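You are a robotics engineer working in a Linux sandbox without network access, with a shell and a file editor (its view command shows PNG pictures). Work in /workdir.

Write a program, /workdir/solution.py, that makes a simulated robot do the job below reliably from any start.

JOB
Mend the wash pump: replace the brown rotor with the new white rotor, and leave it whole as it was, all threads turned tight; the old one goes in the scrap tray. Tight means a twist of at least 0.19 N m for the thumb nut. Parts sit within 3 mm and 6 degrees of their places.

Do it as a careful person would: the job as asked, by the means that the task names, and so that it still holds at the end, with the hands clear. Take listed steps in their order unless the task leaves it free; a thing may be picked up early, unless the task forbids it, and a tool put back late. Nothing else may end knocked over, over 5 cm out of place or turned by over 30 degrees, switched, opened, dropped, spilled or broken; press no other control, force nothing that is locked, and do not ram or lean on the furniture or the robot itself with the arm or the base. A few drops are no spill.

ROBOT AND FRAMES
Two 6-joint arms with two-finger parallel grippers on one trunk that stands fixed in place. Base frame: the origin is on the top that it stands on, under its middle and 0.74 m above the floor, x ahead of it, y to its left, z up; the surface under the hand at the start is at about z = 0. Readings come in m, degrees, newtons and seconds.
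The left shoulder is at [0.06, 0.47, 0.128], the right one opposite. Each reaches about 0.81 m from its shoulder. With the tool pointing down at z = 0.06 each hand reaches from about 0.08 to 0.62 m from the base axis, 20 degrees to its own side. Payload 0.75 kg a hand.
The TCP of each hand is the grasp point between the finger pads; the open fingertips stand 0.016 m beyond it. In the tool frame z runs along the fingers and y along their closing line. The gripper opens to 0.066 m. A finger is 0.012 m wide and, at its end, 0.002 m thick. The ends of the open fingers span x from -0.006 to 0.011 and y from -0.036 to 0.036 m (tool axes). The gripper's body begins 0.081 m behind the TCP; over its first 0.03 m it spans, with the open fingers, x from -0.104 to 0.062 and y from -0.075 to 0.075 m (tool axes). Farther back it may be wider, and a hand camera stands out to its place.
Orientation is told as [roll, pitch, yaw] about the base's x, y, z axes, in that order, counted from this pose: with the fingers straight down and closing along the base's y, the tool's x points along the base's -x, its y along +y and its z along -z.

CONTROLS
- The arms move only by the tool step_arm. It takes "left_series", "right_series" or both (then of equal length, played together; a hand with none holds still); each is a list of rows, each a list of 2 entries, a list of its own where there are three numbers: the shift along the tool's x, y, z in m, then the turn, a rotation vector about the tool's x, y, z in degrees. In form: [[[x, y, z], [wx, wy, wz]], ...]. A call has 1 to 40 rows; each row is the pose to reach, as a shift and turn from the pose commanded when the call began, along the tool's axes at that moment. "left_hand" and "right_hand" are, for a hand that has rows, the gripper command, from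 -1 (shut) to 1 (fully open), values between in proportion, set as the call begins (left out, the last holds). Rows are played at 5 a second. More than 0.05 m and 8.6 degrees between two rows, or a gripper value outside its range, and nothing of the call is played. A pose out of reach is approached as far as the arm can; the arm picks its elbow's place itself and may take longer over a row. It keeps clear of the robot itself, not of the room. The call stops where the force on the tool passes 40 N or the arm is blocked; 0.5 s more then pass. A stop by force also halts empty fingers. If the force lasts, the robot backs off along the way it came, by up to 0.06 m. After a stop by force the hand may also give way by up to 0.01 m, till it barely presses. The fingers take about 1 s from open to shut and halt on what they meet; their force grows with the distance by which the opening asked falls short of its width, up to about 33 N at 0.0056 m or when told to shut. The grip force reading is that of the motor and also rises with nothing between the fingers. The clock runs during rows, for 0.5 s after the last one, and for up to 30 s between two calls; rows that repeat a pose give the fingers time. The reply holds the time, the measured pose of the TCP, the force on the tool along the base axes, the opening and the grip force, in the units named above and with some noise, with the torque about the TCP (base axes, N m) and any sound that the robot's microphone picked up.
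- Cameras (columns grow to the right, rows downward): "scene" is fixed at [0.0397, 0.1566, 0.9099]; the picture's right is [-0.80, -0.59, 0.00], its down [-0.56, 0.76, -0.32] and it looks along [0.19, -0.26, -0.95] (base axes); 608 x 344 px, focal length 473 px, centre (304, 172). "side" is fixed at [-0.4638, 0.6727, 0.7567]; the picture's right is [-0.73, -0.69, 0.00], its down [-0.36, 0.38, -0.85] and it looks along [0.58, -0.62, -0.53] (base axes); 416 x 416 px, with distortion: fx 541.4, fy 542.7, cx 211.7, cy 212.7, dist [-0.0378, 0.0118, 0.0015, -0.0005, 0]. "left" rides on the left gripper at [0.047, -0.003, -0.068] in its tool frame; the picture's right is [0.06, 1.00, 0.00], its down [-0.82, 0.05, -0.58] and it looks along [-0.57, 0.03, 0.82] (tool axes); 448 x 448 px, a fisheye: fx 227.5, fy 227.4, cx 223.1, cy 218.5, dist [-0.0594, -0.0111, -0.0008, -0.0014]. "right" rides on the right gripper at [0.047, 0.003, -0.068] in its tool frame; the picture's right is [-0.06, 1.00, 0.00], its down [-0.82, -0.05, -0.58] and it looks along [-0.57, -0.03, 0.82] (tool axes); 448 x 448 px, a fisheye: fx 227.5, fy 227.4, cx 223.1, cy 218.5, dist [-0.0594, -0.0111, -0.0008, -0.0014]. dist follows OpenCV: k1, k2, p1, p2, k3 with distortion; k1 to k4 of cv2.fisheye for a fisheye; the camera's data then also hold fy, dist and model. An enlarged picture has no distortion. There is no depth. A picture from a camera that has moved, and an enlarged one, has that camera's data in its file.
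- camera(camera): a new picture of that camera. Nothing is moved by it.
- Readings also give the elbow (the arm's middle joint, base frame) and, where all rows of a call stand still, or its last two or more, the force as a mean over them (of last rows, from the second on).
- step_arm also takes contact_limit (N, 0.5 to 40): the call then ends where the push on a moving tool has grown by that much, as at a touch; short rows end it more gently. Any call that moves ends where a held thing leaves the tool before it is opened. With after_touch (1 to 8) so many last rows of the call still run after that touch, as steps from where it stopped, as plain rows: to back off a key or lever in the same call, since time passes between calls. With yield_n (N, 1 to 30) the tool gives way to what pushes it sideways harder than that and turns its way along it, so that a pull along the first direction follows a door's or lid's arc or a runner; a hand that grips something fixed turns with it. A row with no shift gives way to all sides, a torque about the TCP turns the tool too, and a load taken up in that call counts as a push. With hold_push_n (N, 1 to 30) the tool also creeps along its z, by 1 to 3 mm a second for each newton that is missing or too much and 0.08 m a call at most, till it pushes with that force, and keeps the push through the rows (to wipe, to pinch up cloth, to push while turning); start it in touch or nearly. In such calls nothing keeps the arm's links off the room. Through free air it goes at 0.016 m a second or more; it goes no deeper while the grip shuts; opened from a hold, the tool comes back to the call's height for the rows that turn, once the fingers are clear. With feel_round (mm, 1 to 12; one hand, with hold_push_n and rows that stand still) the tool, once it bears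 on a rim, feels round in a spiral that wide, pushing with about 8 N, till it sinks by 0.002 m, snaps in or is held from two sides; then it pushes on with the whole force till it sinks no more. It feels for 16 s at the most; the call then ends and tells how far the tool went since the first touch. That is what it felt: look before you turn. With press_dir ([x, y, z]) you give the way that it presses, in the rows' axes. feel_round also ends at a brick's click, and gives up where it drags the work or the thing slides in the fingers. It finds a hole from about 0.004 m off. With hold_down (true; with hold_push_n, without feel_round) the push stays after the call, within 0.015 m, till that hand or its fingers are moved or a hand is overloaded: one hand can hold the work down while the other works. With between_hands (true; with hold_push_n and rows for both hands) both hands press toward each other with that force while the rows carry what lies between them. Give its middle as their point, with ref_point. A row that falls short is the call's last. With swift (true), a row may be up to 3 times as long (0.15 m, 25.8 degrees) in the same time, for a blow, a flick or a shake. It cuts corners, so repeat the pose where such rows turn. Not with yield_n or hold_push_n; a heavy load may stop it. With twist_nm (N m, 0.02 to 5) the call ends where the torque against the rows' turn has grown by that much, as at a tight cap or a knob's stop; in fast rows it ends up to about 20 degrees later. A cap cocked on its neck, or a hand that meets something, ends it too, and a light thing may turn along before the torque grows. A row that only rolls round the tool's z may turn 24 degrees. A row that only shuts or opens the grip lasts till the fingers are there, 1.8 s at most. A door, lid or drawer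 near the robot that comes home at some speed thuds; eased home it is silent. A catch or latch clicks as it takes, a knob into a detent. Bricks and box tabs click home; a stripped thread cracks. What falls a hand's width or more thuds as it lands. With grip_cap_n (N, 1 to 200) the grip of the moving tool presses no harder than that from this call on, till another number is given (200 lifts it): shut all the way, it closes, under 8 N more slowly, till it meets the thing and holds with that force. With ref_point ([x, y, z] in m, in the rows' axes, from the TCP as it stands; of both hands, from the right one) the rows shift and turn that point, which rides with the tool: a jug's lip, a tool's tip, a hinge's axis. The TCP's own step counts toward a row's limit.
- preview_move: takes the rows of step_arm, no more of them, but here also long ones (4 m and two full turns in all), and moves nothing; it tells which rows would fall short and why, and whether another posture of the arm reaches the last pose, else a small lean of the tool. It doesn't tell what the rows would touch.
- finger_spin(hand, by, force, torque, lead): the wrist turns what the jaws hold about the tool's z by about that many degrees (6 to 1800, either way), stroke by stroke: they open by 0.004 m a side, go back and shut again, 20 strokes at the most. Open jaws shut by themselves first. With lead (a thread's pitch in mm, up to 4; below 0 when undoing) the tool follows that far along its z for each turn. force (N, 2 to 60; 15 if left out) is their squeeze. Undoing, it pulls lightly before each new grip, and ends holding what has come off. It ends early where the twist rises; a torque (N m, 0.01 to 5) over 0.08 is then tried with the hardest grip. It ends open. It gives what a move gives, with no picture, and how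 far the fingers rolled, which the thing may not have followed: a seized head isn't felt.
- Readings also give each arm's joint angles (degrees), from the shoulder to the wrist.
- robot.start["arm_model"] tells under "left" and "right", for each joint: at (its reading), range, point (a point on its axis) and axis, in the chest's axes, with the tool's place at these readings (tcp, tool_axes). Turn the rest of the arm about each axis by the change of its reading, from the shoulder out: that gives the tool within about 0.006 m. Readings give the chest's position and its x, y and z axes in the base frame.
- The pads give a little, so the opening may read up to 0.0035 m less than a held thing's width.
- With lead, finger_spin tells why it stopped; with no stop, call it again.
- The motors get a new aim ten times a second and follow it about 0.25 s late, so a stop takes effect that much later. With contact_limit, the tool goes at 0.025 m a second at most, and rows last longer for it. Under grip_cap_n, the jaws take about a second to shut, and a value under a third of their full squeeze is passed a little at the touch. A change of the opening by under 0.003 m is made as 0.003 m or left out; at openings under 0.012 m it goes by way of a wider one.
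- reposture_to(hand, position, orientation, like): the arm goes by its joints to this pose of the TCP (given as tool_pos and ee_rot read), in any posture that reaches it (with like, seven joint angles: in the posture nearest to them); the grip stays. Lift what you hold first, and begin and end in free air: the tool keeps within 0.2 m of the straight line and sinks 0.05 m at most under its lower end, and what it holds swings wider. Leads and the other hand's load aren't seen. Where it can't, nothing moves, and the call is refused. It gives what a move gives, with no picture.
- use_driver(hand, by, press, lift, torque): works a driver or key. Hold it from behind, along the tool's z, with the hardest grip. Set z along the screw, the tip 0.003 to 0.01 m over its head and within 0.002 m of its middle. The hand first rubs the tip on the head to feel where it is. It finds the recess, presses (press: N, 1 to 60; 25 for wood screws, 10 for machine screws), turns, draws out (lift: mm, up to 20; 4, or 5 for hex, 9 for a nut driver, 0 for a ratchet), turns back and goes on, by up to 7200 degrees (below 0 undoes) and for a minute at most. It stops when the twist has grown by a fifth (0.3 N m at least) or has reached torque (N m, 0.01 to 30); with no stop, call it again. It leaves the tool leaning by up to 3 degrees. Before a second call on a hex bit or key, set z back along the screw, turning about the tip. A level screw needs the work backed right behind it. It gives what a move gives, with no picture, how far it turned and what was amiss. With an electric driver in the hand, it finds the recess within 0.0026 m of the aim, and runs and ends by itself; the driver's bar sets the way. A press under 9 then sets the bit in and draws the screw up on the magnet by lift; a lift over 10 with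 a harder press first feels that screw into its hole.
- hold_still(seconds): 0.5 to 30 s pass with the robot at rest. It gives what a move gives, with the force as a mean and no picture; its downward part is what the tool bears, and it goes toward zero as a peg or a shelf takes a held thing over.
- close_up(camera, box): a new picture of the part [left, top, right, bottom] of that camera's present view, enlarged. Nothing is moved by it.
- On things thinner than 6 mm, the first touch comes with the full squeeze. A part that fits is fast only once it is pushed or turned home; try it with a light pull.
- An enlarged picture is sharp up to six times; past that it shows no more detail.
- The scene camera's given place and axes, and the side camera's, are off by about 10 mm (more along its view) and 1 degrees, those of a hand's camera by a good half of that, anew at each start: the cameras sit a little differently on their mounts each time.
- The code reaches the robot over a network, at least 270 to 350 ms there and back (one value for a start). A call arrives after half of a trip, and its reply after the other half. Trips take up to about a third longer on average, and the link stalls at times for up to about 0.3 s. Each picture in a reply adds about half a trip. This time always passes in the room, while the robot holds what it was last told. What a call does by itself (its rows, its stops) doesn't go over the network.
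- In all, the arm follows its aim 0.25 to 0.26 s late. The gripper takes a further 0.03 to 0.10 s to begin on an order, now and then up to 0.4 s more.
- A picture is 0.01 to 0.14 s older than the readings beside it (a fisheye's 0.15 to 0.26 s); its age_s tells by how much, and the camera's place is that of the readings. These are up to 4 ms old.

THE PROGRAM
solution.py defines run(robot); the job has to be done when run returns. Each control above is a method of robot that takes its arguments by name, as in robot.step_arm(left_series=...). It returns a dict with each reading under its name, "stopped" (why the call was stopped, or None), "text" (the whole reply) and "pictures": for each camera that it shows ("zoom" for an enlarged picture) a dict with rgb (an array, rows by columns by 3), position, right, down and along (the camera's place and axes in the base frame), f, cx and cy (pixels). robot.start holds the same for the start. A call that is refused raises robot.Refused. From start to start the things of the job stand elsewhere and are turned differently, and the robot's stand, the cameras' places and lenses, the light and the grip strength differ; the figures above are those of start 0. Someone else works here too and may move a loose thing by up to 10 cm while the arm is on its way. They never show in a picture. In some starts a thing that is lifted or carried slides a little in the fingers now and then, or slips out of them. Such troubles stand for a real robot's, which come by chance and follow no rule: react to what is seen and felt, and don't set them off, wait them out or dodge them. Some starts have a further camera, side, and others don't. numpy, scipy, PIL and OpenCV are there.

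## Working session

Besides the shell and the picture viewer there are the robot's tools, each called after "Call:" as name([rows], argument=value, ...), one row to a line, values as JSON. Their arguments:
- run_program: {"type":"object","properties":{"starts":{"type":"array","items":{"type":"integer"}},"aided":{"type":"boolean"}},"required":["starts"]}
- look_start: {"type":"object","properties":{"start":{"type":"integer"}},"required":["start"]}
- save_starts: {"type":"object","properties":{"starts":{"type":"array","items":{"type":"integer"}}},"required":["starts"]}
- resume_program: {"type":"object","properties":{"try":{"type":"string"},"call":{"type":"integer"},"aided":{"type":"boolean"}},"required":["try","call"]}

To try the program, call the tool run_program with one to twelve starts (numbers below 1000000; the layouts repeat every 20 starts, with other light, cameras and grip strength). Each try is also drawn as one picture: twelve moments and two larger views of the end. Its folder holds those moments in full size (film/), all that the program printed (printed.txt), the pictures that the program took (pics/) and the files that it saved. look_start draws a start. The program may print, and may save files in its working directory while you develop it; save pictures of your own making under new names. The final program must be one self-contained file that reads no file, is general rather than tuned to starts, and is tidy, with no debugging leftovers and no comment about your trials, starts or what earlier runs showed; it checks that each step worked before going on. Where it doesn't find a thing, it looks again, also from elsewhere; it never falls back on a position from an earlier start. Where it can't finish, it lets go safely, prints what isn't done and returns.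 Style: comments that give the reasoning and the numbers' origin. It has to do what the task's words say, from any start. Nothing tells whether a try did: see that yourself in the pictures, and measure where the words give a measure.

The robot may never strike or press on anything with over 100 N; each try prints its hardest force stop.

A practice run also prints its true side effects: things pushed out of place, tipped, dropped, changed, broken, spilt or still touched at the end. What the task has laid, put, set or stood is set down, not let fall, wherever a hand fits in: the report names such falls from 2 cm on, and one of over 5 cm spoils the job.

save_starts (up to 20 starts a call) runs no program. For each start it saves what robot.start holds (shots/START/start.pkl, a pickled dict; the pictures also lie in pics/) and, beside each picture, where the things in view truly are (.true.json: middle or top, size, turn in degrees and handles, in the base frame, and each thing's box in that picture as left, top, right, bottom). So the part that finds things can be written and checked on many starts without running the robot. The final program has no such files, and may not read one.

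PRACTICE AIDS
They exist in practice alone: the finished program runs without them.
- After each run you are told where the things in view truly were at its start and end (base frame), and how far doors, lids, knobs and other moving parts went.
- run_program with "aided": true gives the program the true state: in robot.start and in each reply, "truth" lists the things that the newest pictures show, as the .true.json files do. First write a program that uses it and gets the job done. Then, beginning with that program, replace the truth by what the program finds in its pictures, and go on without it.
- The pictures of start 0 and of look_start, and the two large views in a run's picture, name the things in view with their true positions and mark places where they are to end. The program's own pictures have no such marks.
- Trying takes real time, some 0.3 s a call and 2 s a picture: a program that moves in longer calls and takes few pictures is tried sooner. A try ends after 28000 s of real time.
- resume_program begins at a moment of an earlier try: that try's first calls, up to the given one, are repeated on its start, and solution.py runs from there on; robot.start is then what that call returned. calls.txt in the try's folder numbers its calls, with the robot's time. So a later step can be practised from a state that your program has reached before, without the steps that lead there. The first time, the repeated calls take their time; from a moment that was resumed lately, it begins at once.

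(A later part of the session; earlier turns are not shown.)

```bash
cd /workdir; cat src/30_parts.py
```

```text
# ---------------------------------------------------------------------------
# The fingers and the pump's parts, as measured from enlarged pictures.
# ---------------------------------------------------------------------------

PAD_MIDDLE = 3.0   # how far the middle of the pads lies from the wrist's axis, along the tool's x


def finger_outline(width):
    """The end of each finger and the two edges that run back from it, in the tool's frame."""
    rows = []
    for side in (-1, 1):
        y = side * width / 2
        rows += [line((-1, y, TIP), (7.3, y, TIP), (0, -side, 0), spacing=0.6),
                 line((-2.2, y + 0.1 * side, TIP - 1), (-9.7, y + 2.13 * side, TIP - 22), (0, -side, 0), spacing=1),
                 line((8.33, y + 2.38 * side, TIP - 1), (12.55, y + 11.35 * side, TIP - 22), (1, 0, 0), spacing=1)]
    return np.vstack(rows)


def behind_fingers(points, width):
    """Which points, in the tool's frame with the eye's place first, the fingers hide."""
    eye, points = points[0], points[1:]
    covered = np.zeros(len(points), bool)
    for z in np.arange(TIP + 0.5, -45, -2.0):
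        back = TIP - z
        x, y, _ = (eye + (points - eye) * ((z - eye[2]) / np.maximum(points[:, 2:] - eye[2], 1e-3))).T
        covered |= ((points[:, 2] > z) & (x > -3 - 0.36 * back) & (x < 9.3 + 0.2 * back)
                    & (np.abs(y) > width / 2 - 0.8 + 0.1 * back) & (np.abs(y) < width / 2 + 3.2 + 0.45 * back))
    return covered


def lowest_tip(tool, width):
    return carry(tool, hand_points(width)[:18])[:, 2].min()


def hand_points(width):
    """Points all over the fingers, the camera and the gripper's body, in the tool's frame."""
    points = []
    for back in np.arange(0, 96, 6):
        inner, outer = width / 2 + 0.1 * back, min(width / 2 + 2.5 + 0.43 * back, 75)
        points += [(x, side * y, TIP - back) for side in (-1, 1) for y in (inner, (inner + outer) / 2, outer)
                   for x in np.linspace(-2 - 0.36 * back, 8.3 + 0.2 * back, 3)]
    points += [(x, y, z) for x in (32, 47, 64) for y in (-15, 0, 15) for z in (-60, -72)]
    points += [(x, y, -81) for x in np.linspace(-104, 62, 15) for y in np.linspace(-75, 75, 13)]
    points += [(x, y, z) for x in np.linspace(-104, 70, 6) for y in np.linspace(-75, 75, 6) for z in (-111, -150)]
    return np.array(points)


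class Thing:
    """Something with known edges and a known bulk, and the pose at which it was last seen."""

    solids = []
    rough = 0.1      # how far its true edges stray from the outline
    lost_at = None   # while its pose is unknown: where it was last

    def __init__(self, name, pose=None):
        self.name, self.pose = name, pose

    def edges(self, eye):
        raise NotImplementedError

    def unhidden(self, rows, eye, beyond=False):
        """The edges that the thing itself does not hide; with beyond, those that do not have it behind them."""
        cores = [(*spine, radius - 0.8, low + 0.8, high - 0.8) for *spine, radius, low, high in self.solids]
        return rows[~hidden(rows[:, :3], eye, cores, beyond)]

    def outline(self, eye):
        return self.unhidden(self.edges(eye), eye)

    def refined(self, picture, view):
        return view

    @property
    def span(self):
        """How far it reaches from its axis."""
        return max(np.hypot(x, y) + radius for x0, y0, x1, y1, radius, _, _ in self.solids for x, y in ((x0, y0), (x1, y1)))

    def skin(self, margin=0.0):
        """Points round the rims of the solids, 64 for each."""
        round_about = circle((0, 0, 0), 1, 1, count=16)[:, :3]
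        return np.vstack([(x, y, z) + (radius + margin) * round_about for x0, y0, x1, y1, radius, low, high in self.solids
                          for x, y in ((x0, y0), (x1, y1)) for z in (low, high)])


class Mast(Thing):
    """The robot's trunk: a round foot, and a pole that leans back by 17 degrees."""

    solids = ([(0, 0, 0, 0, 50, 0, 60), (0, 0, 0, 0, 38, 60, 100)]
              + [(27 - 0.3 * z, 0, 9 - 0.3 * z, 0, 22, z, z + 60) for z in range(100, 700, 60)])


class Leaflet(Thing):
    """An A3 board that leans back by 27 degrees. The origin is in the middle of its foot, x away from the robot."""

    # Steps that stand 15 mm proud of its face and sides, since only the fixed camera measures it.
    solids = [(x, -205, x, 205, 20, 0, min(2 * x + 10, 280)) for x in range(5, 200, 14)]


class Plate(Thing):
    """The fixed plate with its cradle. The origin is on the bench under the rotor, x toward the outlet."""

    solids = [(-66, y, 66, y, 9, 0, 8) for y in np.linspace(-66, 66, 12)] + [(-28, y, 28, y, 9, 0, 26) for y in (-36, 36)]

    def outline(self, eye):
        """The yellow label, the four screws and the black cradle."""
        rows = [line((-73.2, -50, 8), (-73.2, 50, 8), (1, 0, 0), YELLOW, 0.25),
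                line((-61.1, -50, 8), (-61.1, 50, 8), (-1, 0, 0), YELLOW, 0.25)]
        for side in (-1, 1):
            rows.append(line((-72, 50 * side, 8), (-63, 50 * side, 8), (0, -side, 0), YELLOW, 0.25, spacing=1))
            z = 8 if side * eye[1] > 44.6 else 26   # the foot of a wall that faces the eye, else its top
            rows.append(line((-36, 44.6 * side, z), (36, 44.6 * side, z), (0, side, 0), LIGHT, 0.15))
            for end in (-1, 1):
                rows.append(circle((66 * end, 66 * side, 8.5), 4.05, -1, LIGHT, 0.08, 24))
                z = 8 if end * eye[0] > 36.6 else 26
                rows.append(line((36.6 * end, 32 * side, z), (36.6 * end, 44 * side, z), (end, 0, 0), LIGHT, 0.15, spacing=1))
        return np.vstack(rows)


STUDS = (52.0, -52.0)   # their y on the motor


class Motor(Thing):
    """The motor, which lies loose in the cradle with about 0.6 mm of play. Its frame is like the plate's."""

    solids = ([(0, 0, 0, 0, 31, 44, 58), (0, -52, 0, 52, 10, 52, 58), (0, 0, 0, 0, 18.2, 58, 63),
               (-40, -10, -40, 10, 10.5, 12, 42), (-25, -10, -25, 10, 10.5, 12, 42), (-60, -7, -60, 7, 4, 28, 32)]
              + [(0, y, 0, y, 3, 58, 102) for y in STUDS])

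    def edges(self, eye):
        """The red seal, the sides of the red coil, and the studs."""
        rows = [circle((0, 0, 58), 27.63, 1, RED, 0.1, 70), circle((0, 0, 58), 24.97, -1, RED, 0.1, 70)]
        for y in STUDS:
            side = np.sign(y)
            if side * eye[1] < 17:
                rows.append(line((-46, 20.7 * side, 38.6), (-26, 20.7 * side, 38.6), (0, -side, 0), RED, 0.1, spacing=1))
            rows.append(flanks((0, y, 60), (0, y, 90), 2.85, eye, 0, LIGHT, 0.04))
        return np.vstack(rows)


class Part(Thing):
    """A part that comes off. Its frame has the origin in its foot and z up its axis.

    radius and height are those of the round body that the fingers take, waist is
    where their tips go, seat is the foot's height in the pump, and entry tells how
    far above its seat the part first meets what guides it. Its first tint is the
    one it is sought by, and heart is the height at which that colour is centred.
    """

    rests = (0, 90, 180)   # the tilts at which it can lie on a flat top
    symmetry = 0      # the least spin after which it looks the same; 0 for any
    grip = None       # while it is held: its pose in the tool's frame

    @property
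    def middle(self):
        return carry(self.pose, (0, 0, self.height / 2))

    @property
    def top(self):
        return np.r_[self.middle[:2], carry(self.pose, self.skin())[:, 2].max()]

    @property
    def stands(self):
        return tilt_of(self.pose) < 10

    @property
    def level(self):
        """Its pose without the few degrees of tilt that a fit leaves on a part that stands."""
        return upright(self.middle - self.height / 2 * UP, yaw_of(self.pose)) if self.stands else self.pose

    @property
    def lean(self):
        """While it is held: the angle between its axis and the fingers."""
        return 180 - tilt_of(self.grip)

    def colours(self, picture):
        return np.max([picture.tint(name) for name in self.tints], 0)

    def lose(self):
        self.lost_at, self.pose = self.middle, None

    def hold(self, lean, spin):
        """The tool's pose in the part's frame, leaning about the line along which the fingers close.

        From the side, the tips must pass well beyond the axis, and the pads' middle must lie on it.
        """
        axes = turn([0, 0, spin]) @ turn([0, -lean, 0]) @ FINGERS_DOWN
        sideways = np.sin(np.radians(lean)) ** 2
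        return pose((0, 0, self.waist + 3), axes) @ pose((-PAD_MIDDLE * sideways, 0, 3 + 3 * sideways - TIP))

    def landing(self, slant):
        """Its pose on the bench, over the origin, as upright as a hand that slants by so much can hold it."""
        axes = turn(unit(np.cross(UP, self.grip[2, :3])) * max(0.0, self.lean - slant))
        return pose(np.r_[-axes[:2, 2] * self.height / 2, -(self.skin() @ axes[2]).min()], axes)

    def distinct(self, poses, count):
        """The numbers of the first few poses that differ by more than 20 degrees in a way that shows."""
        axes, kept = [0, 2] if self.symmetry == 360 else [2], []
        for number, candidate in enumerate(poses):
            if len(kept) < count and all(np.abs(candidate - poses[k])[:3, axes].max() > 0.35 for k in kept):
                kept.append(number)
        return kept

    def attitudes(self):
        """Every way it might lie, some 15 degrees apart."""
        spins = range(0, 360, 20) if self.symmetry == 360 else [0]
        return [turn([0, 0, yaw]) @ turn([tilt, 0, 0]) @ turn([0, 0, spin]) for tilt in range(0, 181, 15) for spin in spins
                for yaw in np.linspace(0, 360, max(1, round(24 * np.sin(np.radians(tilt)))), endpoint=False)]


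class Nut(Part):
    tints, heart = ["yellow"], 8
    radius, height, waist, seat, entry = 12.2, 14, 5.5, 96, 6
    solids = [(0, 0, 0, 0, 12.2, 4, 14), (0, 0, 0, 0, 7, 0, 4)]
    rough = 0.35

    def edges(self, eye):
        """The knurl and the boss under it against the background, the bore, and from below the boss's rim."""
        rows = [self.unhidden(np.vstack([drum(12.2, 4.3, 13.7, eye, 1, YELLOW, 0.12), drum(7, 0.2, 4, eye, 1, YELLOW, 0.12)]), eye, True)]
        if abs(eye[2] - 7) > 0.3 * length(eye):
            rows.append(circle((0, 0, 14 * (eye[2] > 0)), 3.2, -1, LIGHT, 0.03, 30))
        if eye[2] < -0.6 * length(eye):
            rows.append(drum(7, 0, 3, eye, 0, LIGHT, 0.03))
        return np.vstack(rows)


class Ring(Part):
    tints, heart = ["blue"], 12.5
    radius, height, waist, seat, entry = 23.0, 25, 14, 58, 20
    solids = [(0, 0, 0, 0, 23, 0, 25)]
    symmetry = 60

    def edges(self, eye):
        rows = [drum(22.95, 0.2, 24.5, eye, 1, BLUE, 0.1)]
        if eye[2] > 25:
            rows.append(circle((0, 0, 25), 8.85, -1, BLUE, 0.1, 50, eye, 100))
        elif eye[2] < 0:
            rows.append(circle((0, 0, 0), 19, -1, LIGHT, 0.05, 80, eye, 100))
        return np.vstack(rows)

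    def refined(self, picture, view):
        """The spin, from the six dark windows in its wall; they are 19 degrees wide."""
        eye = inverse(view)[:3, 3]
        if length(eye[:2]) < 35:
            return view
        angles = np.degrees(np.arctan2(eye[1], eye[0])) + np.arange(-45, 45.1, 0.5)
        wall = np.array([[turn([0, 0, angle]) @ (23, 0, z) for z in (11, 13.5, 16)] for angle in angles])
        shade = picture.sample(picture.mixes, picture.pixels(carry(view, wall)))[..., LIGHT].mean(1)
        rise = np.gradient(cv2.GaussianBlur(shade, (0, 0), 1.5).ravel())
        spins = np.arange(-30, 30, 0.5)
        off = (angles - spins[:, None]) % 60 - 30   # from the nearest window's middle
        votes = (np.exp(-(off - 9.5) ** 2 / 2) - np.exp(-(off + 9.5) ** 2 / 2)) @ rise
        return view @ upright((0, 0, 0), spins[np.argmax(votes)])


class Rotor(Part):
    heart, rests = 38, (0, 75, 180)
    radius, height, waist, seat, entry = 17.0, 46, 37, 32, 31
    solids = [(0, 0, 0, 0, 17, 32, 46), (0, 0, 0, 0, 9.5, 0, 28)]

    def __init__(self, name, *tints):
        super().__init__(name)
        self.tints = tints

    def edges(self, eye):
        """The dark stem, the rims of the impeller, which is open at the side, and its eye."""
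        inner, mix = (1, LIGHT) if "white" in self.tints else (0, YELLOW)
        rows = [drum(9.5, 0.3, 27.5, eye, -1, LIGHT, 0.08)]
        for z, shows in ((45.8, eye[2] > 46), (32.2, eye[2] < 32)):
            rows.append(circle((0, 0, z), 17, inner, mix, 0.04, 64, -eye if shows else eye, 110 if shows else 60))
        if eye[2] > 46:
            rows.append(circle((0, 0, 45.8), 7.4, -1, LIGHT, 0.08, 44, eye, 120))
        return np.vstack(rows)


class Housing(Part):
    tints, heart, rests = ["black"], 20, (0, 90, 120)
    radius, height, waist, seat, entry = 14.6, 56, 41, 58, 44
    solids = [(0, 0, 0, 0, 28.75, 0, 32), (0, 0, 0, 0, 14.9, 32, 56), (0, -52, 0, 52, 2, 0, 30),
              (20, -8.7, 52, -8.7, 9, 8, 25)] + [(0, y, 0, y, 8, 0, 32) for y in STUDS]
    symmetry = 360

    def edges(self, eye):
        rows = np.vstack([drum(28.75, 0, 32, eye, -1, LIGHT, 0.04), drum(14.85, 33, 55.5, eye, -1, LIGHT, 0.04),
                          flanks((30, -8.7, 16.5), (52, -8.7, 16.5), 8.9, eye, -1, LIGHT, 0.04)]
                         + [drum(8, 0, 31.8, eye, -1, LIGHT, 0.04, y) for y in STUDS])
        return self.unhidden(rows, eye, beyond=True)   # black on black shows no edge
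```

```bash
cd /workdir; cat src/40_arm.py
```

```text
# ---------------------------------------------------------------------------
# The arms.
# ---------------------------------------------------------------------------

class Trouble(Exception):
    """A step has not worked."""


class Link:
    """The robot's calls, with the newest readings kept."""

    def __init__(self, robot):
        self.robot, self.readings = robot, robot.start

    def call(self, name, **arguments):
        try:
            reply = getattr(self.robot, name)(**arguments)
        except self.robot.Refused as refusal:
            raise Trouble(f"the robot has refused a call: {refusal}") from None
        if "left_tool_pos" in reply:
            self.readings = reply
        return reply


class Chain:
    """The arm as its motors report it. The third of the seven joints is a dummy."""

    JOINTS = [0, 1, 3, 4, 5, 6]

    def __init__(self, start, side):
        model, chest = start["arm_model"][side], 1000 * np.array(start["chest position"])
        self.at = np.array(model["at"])[self.JOINTS]
        self.range = np.array(model["range"])[self.JOINTS]
        self.points = 1000 * np.array(model["point"])[self.JOINTS] + chest
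        self.axes = unit(np.array(model["axis"])[self.JOINTS])
        self.home = pose(1000 * np.array(model["tcp"]) + chest, turn(turn_vector(np.array(model["tool_axes"]).T)))

    def solve(self, angles):
        """The tool's pose, and its shift and turn per degree of each joint."""
        link, points, axes = np.eye(4), [], []
        for point, axis, angle in zip(self.points, self.axes, angles - self.at):
            points.append(carry(link, point))
            axes.append(link[:3, :3] @ axis)
            spin = turn(axis * angle)
            link = link @ pose(point - spin @ point, spin)
        tool = link @ self.home
        return tool, np.vstack([np.radians(np.cross(axes, tool[:3, 3] - np.array(points))).T, np.array(axes).T])

    def angles_for(self, target, angles, tool_at=None):
        """Joint angles near the given ones that bring the tool to target, and the miss that is left."""
        for _ in range(30):
            tool, slopes = self.solve(angles)
            miss = gap(target, tool_at(angles) if tool_at else tool)
            if length(miss) < 0.003:
                break
            step = np.linalg.solve(slopes.T @ slopes + 0.002 * np.eye(6), slopes.T @ miss)
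            angles = np.clip(angles + step * min(1, 25 / np.abs(step).max()), *self.range.T)
        return angles, length(miss)


# How far each joint's command can change before friction lets it move (degrees).
DEAD_BAND = np.array([0.45, 0.8, -0.85, 0.25, 0.35, 0.4])
# A shake that dies away from twice the dead band leaves each joint in its middle.
WIGGLE = np.linspace(2.0, 0.55, 22) * (-1) ** np.arange(22)

# What is not known of an arm at first, one standard deviation: six joint offsets,
# the sag at shoulder and elbow, where it stands, how its camera sits about the
# fingertips, and a last trim that holds only near the newest picture.
DOUBTS = np.array([2.5, 0.6, 0.6, 3, 2, 2.5, 0.4, 0.3, 25, 25, 1.5,
                   0.3, 0.3, 0.4, 0.4, 0.4, 0.15, 0.5, 0.5, 0.5, 0.12, 0.12, 0.12])
TRIM = slice(17, 23)


class Arm:
    """One arm. Its poses are true ones, in the frame that the pump's plate fixes.

    The motors' readings are off by millimetres and degrees, but smoothly so. A
    Kalman filter learns the errors from each picture of the plate, and between
    pictures the corrected readings are good to a few tenths of a millimetre.
    """

    def __init__(self, link, side):
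        self.link, self.side = link, side
        self.chain = Chain(link.robot.start, side)
        first = link.robot.start["pictures"][side]
        self.grey = bench_grey(first["rgb"])
        self.lens = Picture(first, self.grey)
        self.told_mount = inverse(self.reported()) @ self.lens.told
        self.finger_mount = self.told_mount
        self.errors, self.covariance = np.zeros(len(DOUBTS)), np.diag(DOUBTS ** 2)
        self.aim = self.reported()   # the commanded pose, from which rows are counted
        self.droop = np.zeros(6)     # what to add to the joints' command so that they arrive
        self.drag = []               # the wrist's torque readings after turning freely: its own friction
        self.held = None
        self.learnt = False

    # --- readings ---

    def reading(self, name):
        return self.link.readings[f"{self.side}_{name}"]

    def reported(self):
        axes = Rotation.from_euler("xyz", self.reading("ee_rot"), degrees=True).as_matrix()
        return pose(1000 * np.array(self.reading("tool_pos")), axes @ FINGERS_DOWN)

    def angles(self, reported=None):
        rounded = np.array(self.reading("joint angles"))[Chain.JOINTS]
        return self.chain.angles_for(self.reported() if reported is None else reported, rounded)[0]

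    @property
    def width(self):
        return 1000 * self.reading("width")

    @property
    def tool(self):
        return self.tool_at(self.angles())

    @property
    def shoulder(self):
        return self.chain.points[1] + self.errors[8:11]

    # --- the true arm ---

    def tool_at(self, angles, errors=None):
        errors = self.errors if errors is None else errors
        levers = self.chain.solve(angles)[1][2, 1:3] / 6   # about 1 at the usual reach
        tool = self.chain.solve(angles + errors[:6] + np.r_[0, errors[6:8] * levers, 0, 0, 0])[0]
        return bridged(shifted(tool, errors[8:11]), errors[TRIM])

    def mount(self, errors=None):
        """The camera's pose in the tool's frame."""
        errors = self.errors if errors is None else errors
        return pose((0, 0, TIP)) @ nudge(errors[11:17]) @ pose((0, 0, -TIP)) @ self.finger_mount

    def outward(self, place):
        """The bearing of a place from the shoulder: at that yaw the wrist is in the middle of its range."""
        return np.degrees(np.arctan2(place[1] - self.shoulder[1], place[0] - self.shoulder[0]))

    def wound(self, tool):
        """A tool's yaw, counted so that it never jumps within the wrist's range."""
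        middle = self.outward(tool[:3, 3])
        return (yaw_of(swing(tool[:3, 2], -UP) @ tool[:3, :3]) - middle + 180) % 360 - 180 + middle

    def angles_for(self, target):
        """Joint angles for a true pose."""
        swung = self.outward(target[:3, 3]) - self.outward(self.chain.home[:3, 3])
        seed = self.chain.at.copy()
        seed[0] += swung / self.chain.axes[0, 2]
        seed[5] += (self.wound(target) - yaw_of(self.chain.home) - swung) / np.sign(self.chain.axes[5, 2])
        angles, miss = self.chain.angles_for(target, seed, self.tool_at)
        if miss > 0.1:
            raise Trouble(f"a place is out of the {self.side} arm's reach")
        return angles

    def reaches(self, target):
        """Whether a pose can be taken with elbow and wrist well bent and every joint off its stops.

        By the arm's model the wrist lies 200 behind the TCP and gets 606 from the shoulder at most.
        """
        wrist = length(carry(target, (0, 0, -200)) - self.shoulder)
        if not 220 < wrist < 592 or abs(self.wound(target) - self.outward(target[:3, 3])) > 158:
            return False
        try:
            angles = self.angles_for(target)
        except Trouble:
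            return False
        return angles[4] > 15 and np.abs(angles[:, None] - self.chain.range).min() > 6

    def learn(self, picture, plate, fit):
        """Update the errors from a fit of the plate, whose pose is known."""
        self.errors[TRIM] = 0
        self.covariance[TRIM, :] = self.covariance[:, TRIM] = 0
        self.covariance[TRIM, TRIM] = np.diag(DOUBTS[TRIM] ** 2)

        def miss(errors):
            camera = self.tool_at(picture.angles, errors) @ self.mount(errors)
            return six_of(inverse(fit.view) @ inverse(camera) @ plate.pose)

        noise = 2 * fit.covariance + np.diag([0.05, 0.05, 0.1, 0.03, 0.03, 0.03]) ** 2
        errors = self.errors
        for _ in range(3):
            now = miss(errors)
            slopes = np.stack([(miss(errors + 0.01 * e) - now) / 0.01 for e in np.eye(len(errors))], 1)
            gain = self.covariance @ slopes.T @ np.linalg.inv(slopes @ self.covariance @ slopes.T + noise)
            errors = self.errors - gain @ (now + slopes @ (self.errors - errors))
        self.errors, self.covariance = errors, self.covariance - gain @ slopes @ self.covariance
        self.learnt = True

    # --- the hand's camera ---

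    def picture(self, points=None):
        """The whole fisheye view, or an enlargement that just holds the points."""
        if points is None:
            data = self.link.call("camera", camera=self.side)["pictures"][self.side]
            self.grey = bench_grey(data["rgb"])
        else:
            box = self.box_for(carry(inverse(self.tool @ self.mount()), points))
            data = self.link.call("close_up", camera=self.side, box=box)["pictures"]["zoom"]
        picture = Picture(data, self.grey)
        picture.angles = self.angles(picture.told @ inverse(self.told_mount))
        picture.pose, picture.hand = self.tool_at(picture.angles) @ self.mount(), (self.mount(), self.width)
        return picture

    def box_for(self, points):
        """The fisheye box whose undistorted enlargement spans points in the camera's frame."""
        flat = np.clip(points[:, :2] / np.maximum(points[:, 2:], 1), -1.45, 1.45)
        middle, half = (flat.max(0) + flat.min(0)) / 2, max(np.ptp(flat, axis=0).max() / 2, 0.16)
        wanted = np.clip([middle - half, middle + half], -1.45, 1.45)
        box = self.lens.pixels(np.c_[wanted, [1, 1]])
        for _ in range(15):
            rim = np.stack(np.meshgrid(*np.linspace(*box, 5).T), -1).reshape(-1, 2)
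            rays = self.lens.rays(rim)
            flat = rays[:, :2] / rays[:, 2:]
            spanned = np.array([flat.min(0), flat.max(0)])
            box += 0.5 * self.lens.focal * (np.arctan(wanted) - np.arctan(spanned))
        box[1] = np.maximum(box[1], box[0] + 20)
        return [int(v) for v in np.clip(np.rint(box), 0, self.lens.size).ravel()]

    # --- moves ---

    def send(self, rows, **options):
        """Play rows of shift and turn, 5 a second. Tells why the call was stopped, if it was."""
        series = [[(row[:3] / 1000).tolist(), row[3:].tolist()] for row in rows]
        reply = self.link.call("step_arm", **{f"{self.side}_series": series}, **options)
        self.aim = self.aim @ nudge(rows[-1])
        if reply["stopped"]:
            self.aim = self.reported()
        elif "out of reach" in reply["text"]:   # then the robot's command has stayed behind as well
            self.aim = self.chain.solve(self.angles() + self.droop)[0]
        if self.held:
            self.held.pose = self.tool @ self.held.grip
        return reply["stopped"]

    def play(self, commands, **options):
        stopped = self.send([six_of(inverse(self.aim) @ command) for command in commands], **options)
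        if stopped:
            raise Trouble(f"the {self.side} arm was stopped: {stopped}")
        if self.held and self.width < 2 * self.held.radius - 8:
            raise Trouble(f"the {self.held.name} has slipped out of the fingers")

    def between(self, start, end, share):
        """A pose on the straight way; yaw and lean are blended apart, so that the wrist stays in its range."""
        leans = np.array([turn_vector(swing(-UP, tool[:3, 2])) for tool in (start, end)])
        weights = np.array([1 - share, share])
        level = pointing_down(weights @ [start[:3, 3], end[:3, 3]], weights @ [self.wound(start), self.wound(end)])
        return bridged(level, np.r_[0, 0, 0, weights @ leans])

    def move(self, *targets, speed=130.0, spin=38.0):
        """Go through true poses in straight lines, to within the friction's few millimetres."""
        commands, last = [], self.aim
        for target in targets:
            end = self.chain.solve(self.angles_for(target) + self.droop)[0]
            tenths = [self.between(last, end, share) for share in np.linspace(0, 1, 11)]
            seconds = 10 * max(max(length(step[:3]) / speed, length(step[3:]) / spin) for step in map(gap, tenths[1:], tenths))
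            count = int(5 * seconds) + 1
            commands += [self.between(last, end, share) for share in np.arange(1, count + 1) / count] + [end]
            last = end
        for first in range(0, len(commands), 20):   # 20 rows turn by less than half a turn
            self.play(commands[first:first + 20])
        if length(gap(last, self.reported())[:3]) > 40:
            raise Trouble(f"the {self.side} arm has not got where it was sent")

    def shake_to(self, target, strength=1.0):
        """Go to a near pose with a dying shake, which undoes the joints' friction."""
        angles = self.angles_for(target)
        start = self.chain.angles_for(self.aim, self.angles())[0]
        end = angles + self.droop
        shares = np.minimum(1, np.arange(1, len(WIGGLE) + 2) / 8)
        commands = [self.chain.solve(start + share * (end - start) + strength * shake * DEAD_BAND)[0]
                    for share, shake in zip(shares, np.r_[WIGGLE, 0])]
        self.play(commands)
        return angles - self.angles()

    def glide(self, target, speed=20.0):
        """A short straight move with the friction made up for: good to about a millimetre sideways."""
        angles = self.angles_for(target)
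        start, end = self.chain.angles_for(self.aim, self.angles())[0], angles + self.droop
        way = length(self.chain.solve(end)[0][:3, 3] - self.aim[:3, 3])
        count = int(np.clip(2 * np.ceil(2.5 * way / speed), 4, 38))
        lead = 0.45 * np.abs(DEAD_BAND) * np.clip((end - start) / 0.15, -1, 1)
        path = [start + (end - start) * (k + 1) / count + lead + 0.7 * (-1) ** k * DEAD_BAND for k in range(count)]
        self.play([self.chain.solve(joints)[0] for joints in path + [end]])

    def settle(self, target, within=0.8, height=2.0, point=(0, 0, TIP), tries=7):
        """Bring a point of the tool to its place in free air; tells the sideways miss."""
        if length(gap(target, self.tool)) > 15:
            self.move(target)
        for attempt in range(tries):
            self.droop += (0.7 if attempt == 0 else 0.45) * self.shake_to(target)
            miss = carry(target, point) - carry(self.tool, point)
            if length(miss[:2]) < within * (1 + 0.1 * attempt) and abs(miss[2]) < height * (1 + 0.1 * attempt):
                break
        return length(miss[:2])

    def jaws(self, width):
        """The argument that sets the opening; 0 shuts the fingers on what they meet, with about 33 N."""
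        return {f"{self.side}_hand": float(np.clip(width / 33 - 1, -1, 1))}

    def fingers(self, width):
        if width == 0 or abs(width - self.width) > 3:
            self.send(np.zeros((6, 6)), **self.jaws(width))

    def roll(self, by, pace, width=None, rise=0.0, **options):
        """Turn the wrist alone, counterclockwise from above, by pace degrees a row; first set the fingers if asked."""
        shares = np.linspace(0, 1, int(np.ceil(abs(by) / pace)) + 1)[1:]
        if width is not None:
            shares, options = np.r_[np.zeros(4), shares], {**options, **self.jaws(width)}
        return self.send([share * np.array([0, 0, -rise, 0, 0, -by]) for share in shares], **options)
```

```bash
cd /workdir; cat src/50_bench.py
```

```text
# ---------------------------------------------------------------------------
# What stands where on the bench.
# ---------------------------------------------------------------------------

CELL = 4.0
CORNER = np.array([-200.0, -560.0])
GRID = np.dstack([*np.meshgrid(CORNER[0] + CELL * np.arange(230), CORNER[1] + CELL * np.arange(281), indexing="ij"),
                  np.zeros((230, 281))])


def disc(radius):
    size = int(np.ceil(radius / CELL))
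    return (np.hypot(*np.mgrid[-size:size + 1, -size:size + 1]) <= radius / CELL).astype(np.uint8)


def mean_within(image, radius):
    return cv2.filter2D(image, -1, disc(radius) / np.float32(disc(radius).sum()))


def plan_of(picture, tint, height):
    """Where a colour lies, as a plan of the bench, for things at a height or a plan of heights."""
    values, seen = picture.read(picture.tint(tint), GRID + np.multiply.outer(height, UP))
    return values * seen


def find_pump(picture):
    """The plate's pose from its colours alone: the red coil with the long yellow label beside it."""
    marks = [("yellow", [(-67, y, 8) for y in np.arange(-46, 47, 4.0)], 1),
             ("yellow", [(-67, y, 8) for y in (-66, -60, 60, 66)] + [(-86, y, 0) for y in (-40, -20, 0, 20, 40)], -1),
             ("red", [(x, y, 42) for x in (-48, -42, -36) for y in (-18, -9, 0, 9, 18)], 1),
             ("red", [(x, y, 42) for x in (-58, -42) for y in (-27, 27)] + [(-62, 0, 42)], -1)]
    places = GRID[mean_within(plan_of(picture, "red", 42), 12) > 0.35] * (1, 1, 0)
    tints = {name: picture.tint(name) for name in ("yellow", "red")}
    yaws = np.arange(-180, 180, 3.0)
    if not len(places):
        return None
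    places = places[np.argsort(np.hypot(places[:, 0] - 250, places[:, 1]))[:1500]]
    scores = np.ones((len(yaws), len(places)))
    for row, yaw in zip(scores, yaws):
        for name, points, sign in marks:
            values, seen = picture.read(tints[name], places[:, None] + (np.array(points) + (42, 0, 0)) @ turn([0, 0, yaw]).T)
            row *= (values * seen).mean(1) if sign > 0 else 1 - (values * seen).mean(1)
    if scores.max() < 0.25:
        return None
    first = np.unravel_index(np.argmax(scores), scores.shape)
    turned = (yaws - yaws[first[0]] + 180) % 360 - 180
    good = (scores > 0.85 * scores.max()) & (np.abs(turned)[:, None] < 15) & (np.linalg.norm(places - places[first[1]], axis=1) < 15)
    rows, columns = np.nonzero(good)
    return upright(places[columns].mean(0), yaws[first[0]] + turned[rows].mean()) @ pose((42, 0, 0))


def find_tray(picture):
    """The middle of the tray's floor: the tray is the one large yellow thing, 150 x 110 mm."""
    yellow = cv2.morphologyEx((plan_of(picture, "yellow", 25) > 0.5).astype(np.uint8), cv2.MORPH_CLOSE, disc(10))
    for contour in cv2.findContours(yellow, cv2.RETR_EXTERNAL, cv2.CHAIN_APPROX_SIMPLE)[0]:
        (column, row), sides, _ = cv2.minAreaRect(contour)
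        if np.abs(CELL * (np.sort(sides) + 1) - (110, 150)).max() < 25 and cv2.contourArea(contour) > 0.6 * np.prod(sides):
            return np.r_[CORNER + CELL * np.array([row, column]), 4.0]
    return None


def find_leaflet(picture):
    """The leaflet's pose, from the bright paper along its foot and its sides. It faces the robot."""
    slope = np.array([np.sin(np.radians(27)), 0, np.cos(np.radians(27))])
    rim = np.array([(0, y, 0) for y in np.arange(-200, 201, 20)]
                   + [up * slope + (0, y, 0) for up in np.arange(15, 200, 30) for y in (-210, 210)])
    inward = np.array([slope if point[2] == 0 else (0, -np.sign(point[1]), 0) for point in rim])
    light = np.log(cv2.GaussianBlur(picture.mixes[..., LIGHT], (0, 0), 1.0) + 0.05)
    places = GRID[115:205, 80:222].reshape(-1, 3)
    best, most = None, 0.3
    for yaw in np.arange(-30, 30.1, 1.5):
        (paper, seen), (bench, _) = (picture.read(light, places[:, None] + (rim + step * inward) @ turn([0, 0, yaw]).T)
                                     for step in (6, -6))
        scores = np.where(seen, np.clip((paper - bench) / 0.2, -1, 1), 0).mean(1)
        if scores.max() > most:
            best, most = upright(places[np.argmax(scores)], yaw), scores.max()
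    return best


def spots_like(picture, part, tops):
    """Places where a patch of a part's colour and size lies on the bench or the pump, the likeliest first."""
    heights, radius = tops + part.heart, part.solids[0][4]
    plan = plan_of(picture, part.tints[0], heights)
    inner = mean_within(cv2.morphologyEx(plan, cv2.MORPH_CLOSE, disc(radius / 2)), 0.8 * radius)
    ring = np.rint(circle((0, 0, 0), (part.span + 14) / CELL, 1, count=12)[:, :2]).astype(int)
    ground = np.max([plan_of(picture, "grey", heights), plan_of(picture, "yellow", heights), tops > 0], 0)
    ground = mean_within(ground * (1 - plan), 5)
    scores = cv2.GaussianBlur(inner * np.mean([np.roll(ground, step, (0, 1)) for step in ring], 0) ** 2, (0, 0), 1.0)
    peaks = (scores == cv2.dilate(scores, disc(2 * radius))) & (scores > 0.08) & (inner > 0.2)
    spots = GRID[peaks] + np.outer(heights[peaks], UP)
    far = 0 if part.lost_at is None else np.linalg.norm((spots - part.lost_at)[:, :2], axis=1)
    return spots[np.argsort(-scores[peaks] / (1 + (far / 200) ** 2))]   # what falls bounces 150 mm at times


def likely_poses(picture, part, spot, supports):
    """The few distinct poses whose silhouettes best cover a part's colours in an enlarged picture.

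    The part is tried in every attitude, along the ray to the spot, resting at each height of supports.
    """
    size, reach = picture.size // 4, 14
    colour = cv2.resize(part.colours(picture), size, interpolation=cv2.INTER_AREA)
    clear = picture.clear(picture.rays(4 * np.dstack(np.meshgrid(*map(np.arange, size))) + 1.5))
    target = np.pad((2 * colour - 1) * clear, reach)
    skin, eye, camera = part.skin() - part.heart * UP, picture.pose[:3, 3], inverse(picture.pose)
    trials = []
    for axes in part.attitudes():
        for height in supports - (skin @ axes[2]).min():
            trial = camera @ pose(eye + (spot - eye) * (height - eye[2]) / (spot - eye)[2], axes)
            shape = np.zeros(size[::-1], np.float32)
            for rim in np.split(np.int32(4 * (picture.pixels(carry(trial, skin)) - 1.5)), len(part.solids)):
                cv2.fillConvexPoly(shape, cv2.convexHull(rim), 1, shift=4)
            _, score, _, shift = cv2.minMaxLoc(cv2.matchTemplate(target, shape, cv2.TM_CCORR))
            trials.append((score, trial, 4.0 * (np.array(shift) - reach)))
    poses = []
    for _, trial, shift in sorted(trials, key=lambda trial: -trial[0]):
        place = length(trial[:3, 3]) * picture.rays(picture.pixels(trial[:3, 3]) + shift)
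        poses.append(picture.pose @ pose(place, trial[:3, :3]) @ pose(-part.heart * UP))
    # Silhouettes say little about tilt, so the best of each way to rest on a flat top are always given.
    groups = [poses] + [[guess for guess in poses if abs(tilt_of(guess) - tilt) < 1] for tilt in part.rests]
    return [guesses[k] for guesses in groups for k in part.distinct(guesses, 5)]


class Bench:
    """The things whose shapes are known, and a map of whatever else is in the way."""

    def __init__(self, things):
        self.things = things
        self.bare, self.clutter = np.zeros((2, *GRID.shape[:2]), bool)
        self.heights = np.zeros(GRID.shape[:2])

    def known(self, ignore=()):
        return [thing for thing in self.things if thing.pose is not None and thing not in ignore]

    def hides(self, points, eye, ignore=(), margin=1.0):
        covered = np.zeros(len(points), bool)
        for thing in self.known(ignore):
            local = carry(inverse(thing.pose), np.vstack([eye, points]))
            solids = [(*spine, radius + margin, low, high) for *spine, radius, low, high in thing.solids]
            covered |= hidden(local[1:], local[0], solids)
        return covered

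    def tops(self, ignore):
        """A plan of the heights of the things on which a part could come to lie."""
        tops = np.zeros(GRID.shape[:2], np.float32)
        for thing in self.known(ignore):
            near = np.linalg.norm(GRID - thing.pose[:3, 3] * (1, 1, 0), axis=-1) < thing.span
            for height in range(6, 120, 4):
                inside = distances(carry(inverse(thing.pose), GRID[near] + height * UP), thing.solids) < 0
                tops[near] = np.maximum(tops[near], inside * (height + 2))
        return tops

    def survey(self, picture):
        """Map what a wide picture shows within some 50 degrees of straight down."""
        eye = picture.pose[:3, 3]
        slope = np.abs(cv2.GaussianBlur(picture.mixes[..., LIGHT], (0, 0), 0.8) - cv2.GaussianBlur(picture.mixes[..., LIGHT], (0, 0), 2.5))
        plain, seen = picture.read(picture.tint("grey") * (slope < 0.06), GRID)
        seen &= np.linalg.norm(GRID - eye, axis=-1) < 1.6 * eye[2]
        shown = ~self.hides(GRID[seen], eye, margin=5)
        self.bare[seen], self.clutter[seen] = shown & (plain[seen] > 0.5), shown & (plain[seen] <= 0.5)
        # The tray and the block, the only other things about, are 30 mm high.
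        self.heights = 30.0 * cv2.morphologyEx(self.clutter.astype(np.uint8), cv2.MORPH_OPEN, np.ones((2, 2), np.uint8))

    def room(self, arm, tool, width, ignore=(), load=None):
        """The least gap between a hand, with the points of its load, and everything else."""
        local = hand_points(width)
        points, pads = carry(tool, local), np.where(local[:, 2] < -55, 8.0, 0.0)
        wrist = carry(tool, (0, 0, -170))
        forearm = np.linspace(wrist, np.r_[arm.shoulder[:2], wrist[2]], 40)[:24]
        points, pads = np.vstack([points, forearm]), np.r_[pads, np.full(len(forearm), 55.0)]
        if load is not None:
            points, pads = np.vstack([points, carry(tool, load)]), np.r_[pads, np.zeros(len(load))]
        cells = np.clip(np.rint((points[:, :2] - CORNER) / CELL).astype(int), 0, np.array(GRID.shape[:2]) - 1)
        gaps = points[:, 2] - self.heights[cells[:, 0], cells[:, 1]]
        for thing in self.known(ignore):
            near = np.linalg.norm(points[:, :2] - thing.pose[:2, 3], axis=1) < thing.span + 80
            if near.any():
                gaps[near] = np.minimum(gaps[near], distances(carry(inverse(thing.pose), points[near]), thing.solids))
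        return (gaps - pads).min()

    def free_places(self, part, near):
        """Places of bare bench with room for a part and the fingers, the nearest first."""
        taken = cv2.morphologyEx((~self.bare).astype(np.uint8), cv2.MORPH_OPEN, np.ones((2, 2), np.uint8))
        places = GRID[::4, ::4][CELL * cv2.distanceTransform(1 - taken, cv2.DIST_L2, 3)[::4, ::4] > part.span + 15]
        for thing in self.known([part]):
            places = places[distances(carry(inverse(thing.pose), places + 5 * UP), thing.solids) > part.span + 35]
        return places[np.argsort(np.linalg.norm(places[:, :2] - near[:2], axis=1))]
```

```bash
cd /workdir; cat src/60_job.py
```

```text
# ---------------------------------------------------------------------------
# Looking and moving about.
# ---------------------------------------------------------------------------

SPINS = [0] + [sign * spin for spin in range(15, 181, 15) for sign in (1, -1)][:-1]
LEANS = (0, 12, 24, -12, 35, -24)
SLANT = 47   # any farther from upright, and the hand's camera or body meets the bench
ROOM = 4.0   # the gap that is enough for a careful move; a quick one keeps four times that


def raised(tool, by):
    return shifted(tool, by * UP)


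def box_about(place, half):
    return np.asarray(place) + half * np.array([[x, y, 0] for x in (-1, 1) for y in (-1, 1)])


class Crew:
    """Both arms and what they know of the bench. One arm works while the other waits at its side."""

    def __init__(self, robot):
        self.link = Link(robot)
        self.left, self.right = Arm(self.link, "left"), Arm(self.link, "right")
        self.plate, self.motor = Plate("plate"), Motor("motor")
        self.mast, self.leaflet = Mast("mast", np.eye(4)), Leaflet("leaflet")
        self.bench = Bench([self.plate, self.motor, self.mast, self.leaflet])
        self.working = None

    # --- moving ---

    def room(self, arm, tool, width=None, ignore=(), loaded=True):
        if any(thing.pose is None and thing.lost_at is not None for thing in self.bench.things):
            tool = raised(tool, -60)   # a lost part may stand on top of anything
        load = carry(arm.held.grip, arm.held.skin()) if arm.held and loaded else None
        return self.bench.room(arm, tool, width or arm.width, [arm.held, *ignore], load)

    def choose(self, arm, tools, width=None, ignore=(), lift=0.0, enough=ROOM):
        """The first of some poses that is in reach and has room, or else the roomiest; and its room."""
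        best, most = None, -np.inf
        for tool in tools:
            room = self.room(arm, tool, width, ignore, loaded=False)
            if room > most + 0.5 and arm.reaches(tool) and (not lift or arm.reaches(raised(tool, lift))):
                best, most = tool, room
                if room >= enough:
                    break
        return best, most

    def travel(self, arm, target):
        """Go up, across and down, no higher than needed.

        Round the mast the way leads nearer the shoulder, with the wrist unwound.
        """
        def above(tool, height, nearer=None):
            place = np.r_[tool[:2, 3], max(height, tool[2, 3])]
            tool = pose(place, tool[:3, :3] if nearer is None else swing(-UP, tool[:3, 2]) @ pointing_down(place, arm.outward(place))[:3, :3])
            inward = unit((arm.shoulder - place) * (1, 1, 0))
            return next((shifted(tool, step * inward) for step in range(nearer or 0, 300, 20) if arm.reaches(shifted(tool, step * inward))), None)

        def tightest(start, end):
            way, turned = gap(end, start)[:3], abs(arm.wound(end) - arm.wound(start))
            if length(way[:2]) < 2 and turned < 2 and length(start[:3, 2] - end[:3, 2]) < 0.05:
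                return np.inf   # straight up or down, as onto a part
            return min(self.room(arm, arm.between(start, end, share))
                       for share in np.linspace(0, 1, 2 + int(max(length(way) / 12, turned / 8))))

        start, best, most = arm.tool, None, -np.inf
        wanted = min(4 * ROOM, max(ROOM, min(self.room(arm, raised(tool, 60)) for tool in (start, target)) - 2))
        floor = max(start[2, 3], target[2, 3])
        for nearer, height in [(nearer, floor + extra) for nearer in (None, 0, 60, 140) for extra in (0, 25, 50, 80, 120, 170)]:
            out, back = ([tool, above(tool, min(height, 130)), above(tool, height), above(tool, height, nearer)] for tool in (start, target))
            route = [tool for tool in out + back[::-1] if tool is not None]
            room = min(tightest(*leg) for leg in zip(route, route[1:]))
            if room > most + 1:
                best, most = route, room
            if room >= wanted:
                break
        if most < -ROOM:
            raise Trouble(f"the {arm.side} arm has no clear way")
        corners = [start]
        for tool, after in zip(best[1:], best[2:]):
            if length(gap(tool, corners[-1])) + length(gap(after, tool)) > length(gap(after, corners[-1])) + 1:
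                corners.append(tool)
        arm.move(*corners[1:], target)

    def rest_pose(self, arm):
        return pointing_down((arm.shoulder[0] + 240, arm.shoulder[1], 240))

    def use(self, arm):
        if self.working not in (None, arm):
            self.travel(self.working, self.rest_pose(self.working))
        self.working = arm
        if not arm.learnt:
            self.calibrate(arm)
        return arm

    def look_at(self, arm, place, height=150.0, aside=35.0, spin=0):
        """Bring the camera over a place: a little short of it, so that the sides of things show too."""
        def tools(distance):
            for lean in LEANS:
                for offset in SPINS[:13] if lean else SPINS:
                    ahead = turn([0, 0, arm.outward(place) + spin + offset])
                    axes = ahead @ turn([0, -lean, 0]) @ FINGERS_DOWN
                    eye = place + ahead @ turn([0, -lean, 0]) @ (-aside, 0, distance)
                    yield pose(eye - axes @ arm.mount()[:3, 3], axes)

        for extra in (0, 35, 70, 110):
            tool, room = self.choose(arm, tools(height + extra), enough=4 * ROOM)
            if room >= 0:
                break
        else:
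            raise Trouble(f"the {arm.side} hand cannot get over a place to look at it")
        if not arm.held:
            arm.fingers(66)
        self.travel(arm, tool)

    # --- looking ---

    def fit(self, arm, picture, thing, guess, slack, reach=0, depths=(0,)):
        """Fit a thing's outline, less what the fingers and the other things hide of it."""
        def outline(view):
            eye = inverse(view)[:3, 3]
            rows = thing.outline(eye)
            rows = rows[~behind_fingers(carry(arm.mount() @ view, np.vstack([eye, rows[:, :3]])), arm.width)]
            in_room = carry(guess, np.vstack([eye, rows[:, :3]]))
            return rows[~self.bench.hides(in_room[1:], in_room[0], [thing, self.plate], 0.5)]

        fit = best_fit(picture, outline, inverse(picture.pose) @ guess, slack, reach, depths, thing.rough)
        fit.pose = picture.pose @ thing.refined(picture, fit.view)
        return fit

    def sight(self, arm, thing, slack, reach=25, depths=(0,), least=0.5):
        """Look closely at a thing where it should be, and note where it is. Tells whether it is there."""
        picture = arm.picture(carry(thing.pose, thing.skin(5)))
        fit = self.fit(arm, picture, thing, thing.pose, slack, reach, depths)
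        if fit.share < least or fit.count < 15:
            return False
        thing.pose = fit.pose
        return True

    def see_plate(self, arm, guess=None):
        """Correct the arm's idea of its pose by the plate. Tells whether the plate was seen well."""
        guess = self.plate.pose if guess is None else guess
        picture = arm.picture(carry(guess, box_about((0, 0, 8), 78)))
        fit = self.fit(arm, picture, self.plate, guess, [15, 15, 15, 4, 4, 4], 60, (0, -10, 10, -20, 20))
        if fit.share < 0.6 or fit.count < 50:
            return False
        arm.learn(picture, self.plate, fit)
        return True

    def see_pump(self, arm):
        self.see_plate(arm)
        self.sight(arm, self.motor, [0.7, 0.7, 0.1, 0.05, 0.05, 0.8], 0)

    def survey(self, arm):
        picture = arm.picture()
        self.bench.survey(picture)
        return picture

    def scene_picture(self):
        data = self.link.call("camera", camera="scene")["pictures"]["scene"]
        picture = Picture(data, bench_grey(data["rgb"]))
        if self.leaflet.pose is None:
            self.leaflet.pose = find_leaflet(picture)
        return picture

    def nearer_arm(self, place):
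        return min((self.left, self.right), key=lambda arm: length(arm.shoulder - place))

    def overlook(self, arm, place):
        """A wide picture from on high, taken as near a place as the arm gets with ease."""
        away = (place - arm.shoulder) * (1, 1, 0)
        self.look_at(arm, arm.shoulder * (1, 1, 0) + unit(away) * np.clip(length(away), 220, 510), 330, 0)
        return self.survey(arm)

    def wide_pictures(self):
        """Ever more views of the bench: the working hand's, the fixed camera's, then both hands' from on high."""
        if self.working:
            yield self.survey(self.working)
            self.travel(self.working, self.rest_pose(self.working))
        yield self.scene_picture()
        for place in np.array([(250, 200, 0), (250, -200, 0), (280, 20, 0), (80, 230, 0), (80, -230, 0), (350, 400, 0)]):
            arm = self.nearer_arm(place)
            if self.plate.pose is not None:
                self.use(arm)
            elif self.working:
                self.travel(self.working, self.rest_pose(self.working))
            self.working = arm
            yield self.overlook(arm, place)

    def set_up(self):
        """Move the arms out of the fixed camera's view and find the pump, which fixes the frame."""
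        for arm in (self.left, self.right):
            arm.fingers(66)
            arm.move(shifted(self.rest_pose(arm), max(0.0, arm.tool[2, 3] - 240) * UP), self.rest_pose(arm))
        for picture in self.wide_pictures():
            self.plate.pose = self.motor.pose = find_pump(picture)
            if self.plate.pose is not None:
                return
        raise Trouble("the pump is nowhere to be seen")

    def calibrate(self, arm):
        """Find where the camera sits on the hand, then learn the arm's errors from views of the plate."""
        for turned in (0, 60, -60, 120):
            self.travel(arm, self.rest_pose(arm) @ upright((0, 0, 0), turned))
            picture = arm.picture(carry(arm.tool, [(x, y, TIP - 5) for x in (-15, 20) for y in (-50, 50)]))
            fit = best_fit(picture, lambda view: finger_outline(arm.width), inverse(arm.told_mount),
                           [8, 8, 8, 0.5, 0.5, 0.5], 60, (0, -8, 8, -16, 16))
            if fit.share > 0.75:
                arm.finger_mount = inverse(fit.view)
                break
        else:
            raise Trouble(f"the {arm.side} camera does not show the fingers")
        views = 0
        for height, aside, spin in ((290, 40, 0), (230, 110, 0), (240, 10, 70), (240, 10, -70), (300, 80, 40), (200, 40, 0)):
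            if views < 4:
                self.look_at(arm, self.plate.pose[:3, 3], height, aside, spin)
                views += self.see_plate(arm, None if arm.learnt else find_pump(arm.picture()))
                if arm.learnt:
                    self.survey(arm)
        if views < 2:
            raise Trouble(f"the {arm.side} camera does not show the pump's plate")
        self.mast.pose = pose(np.mean([each.errors[8:11] for each in (self.left, self.right) if each.learnt], axis=0))
```

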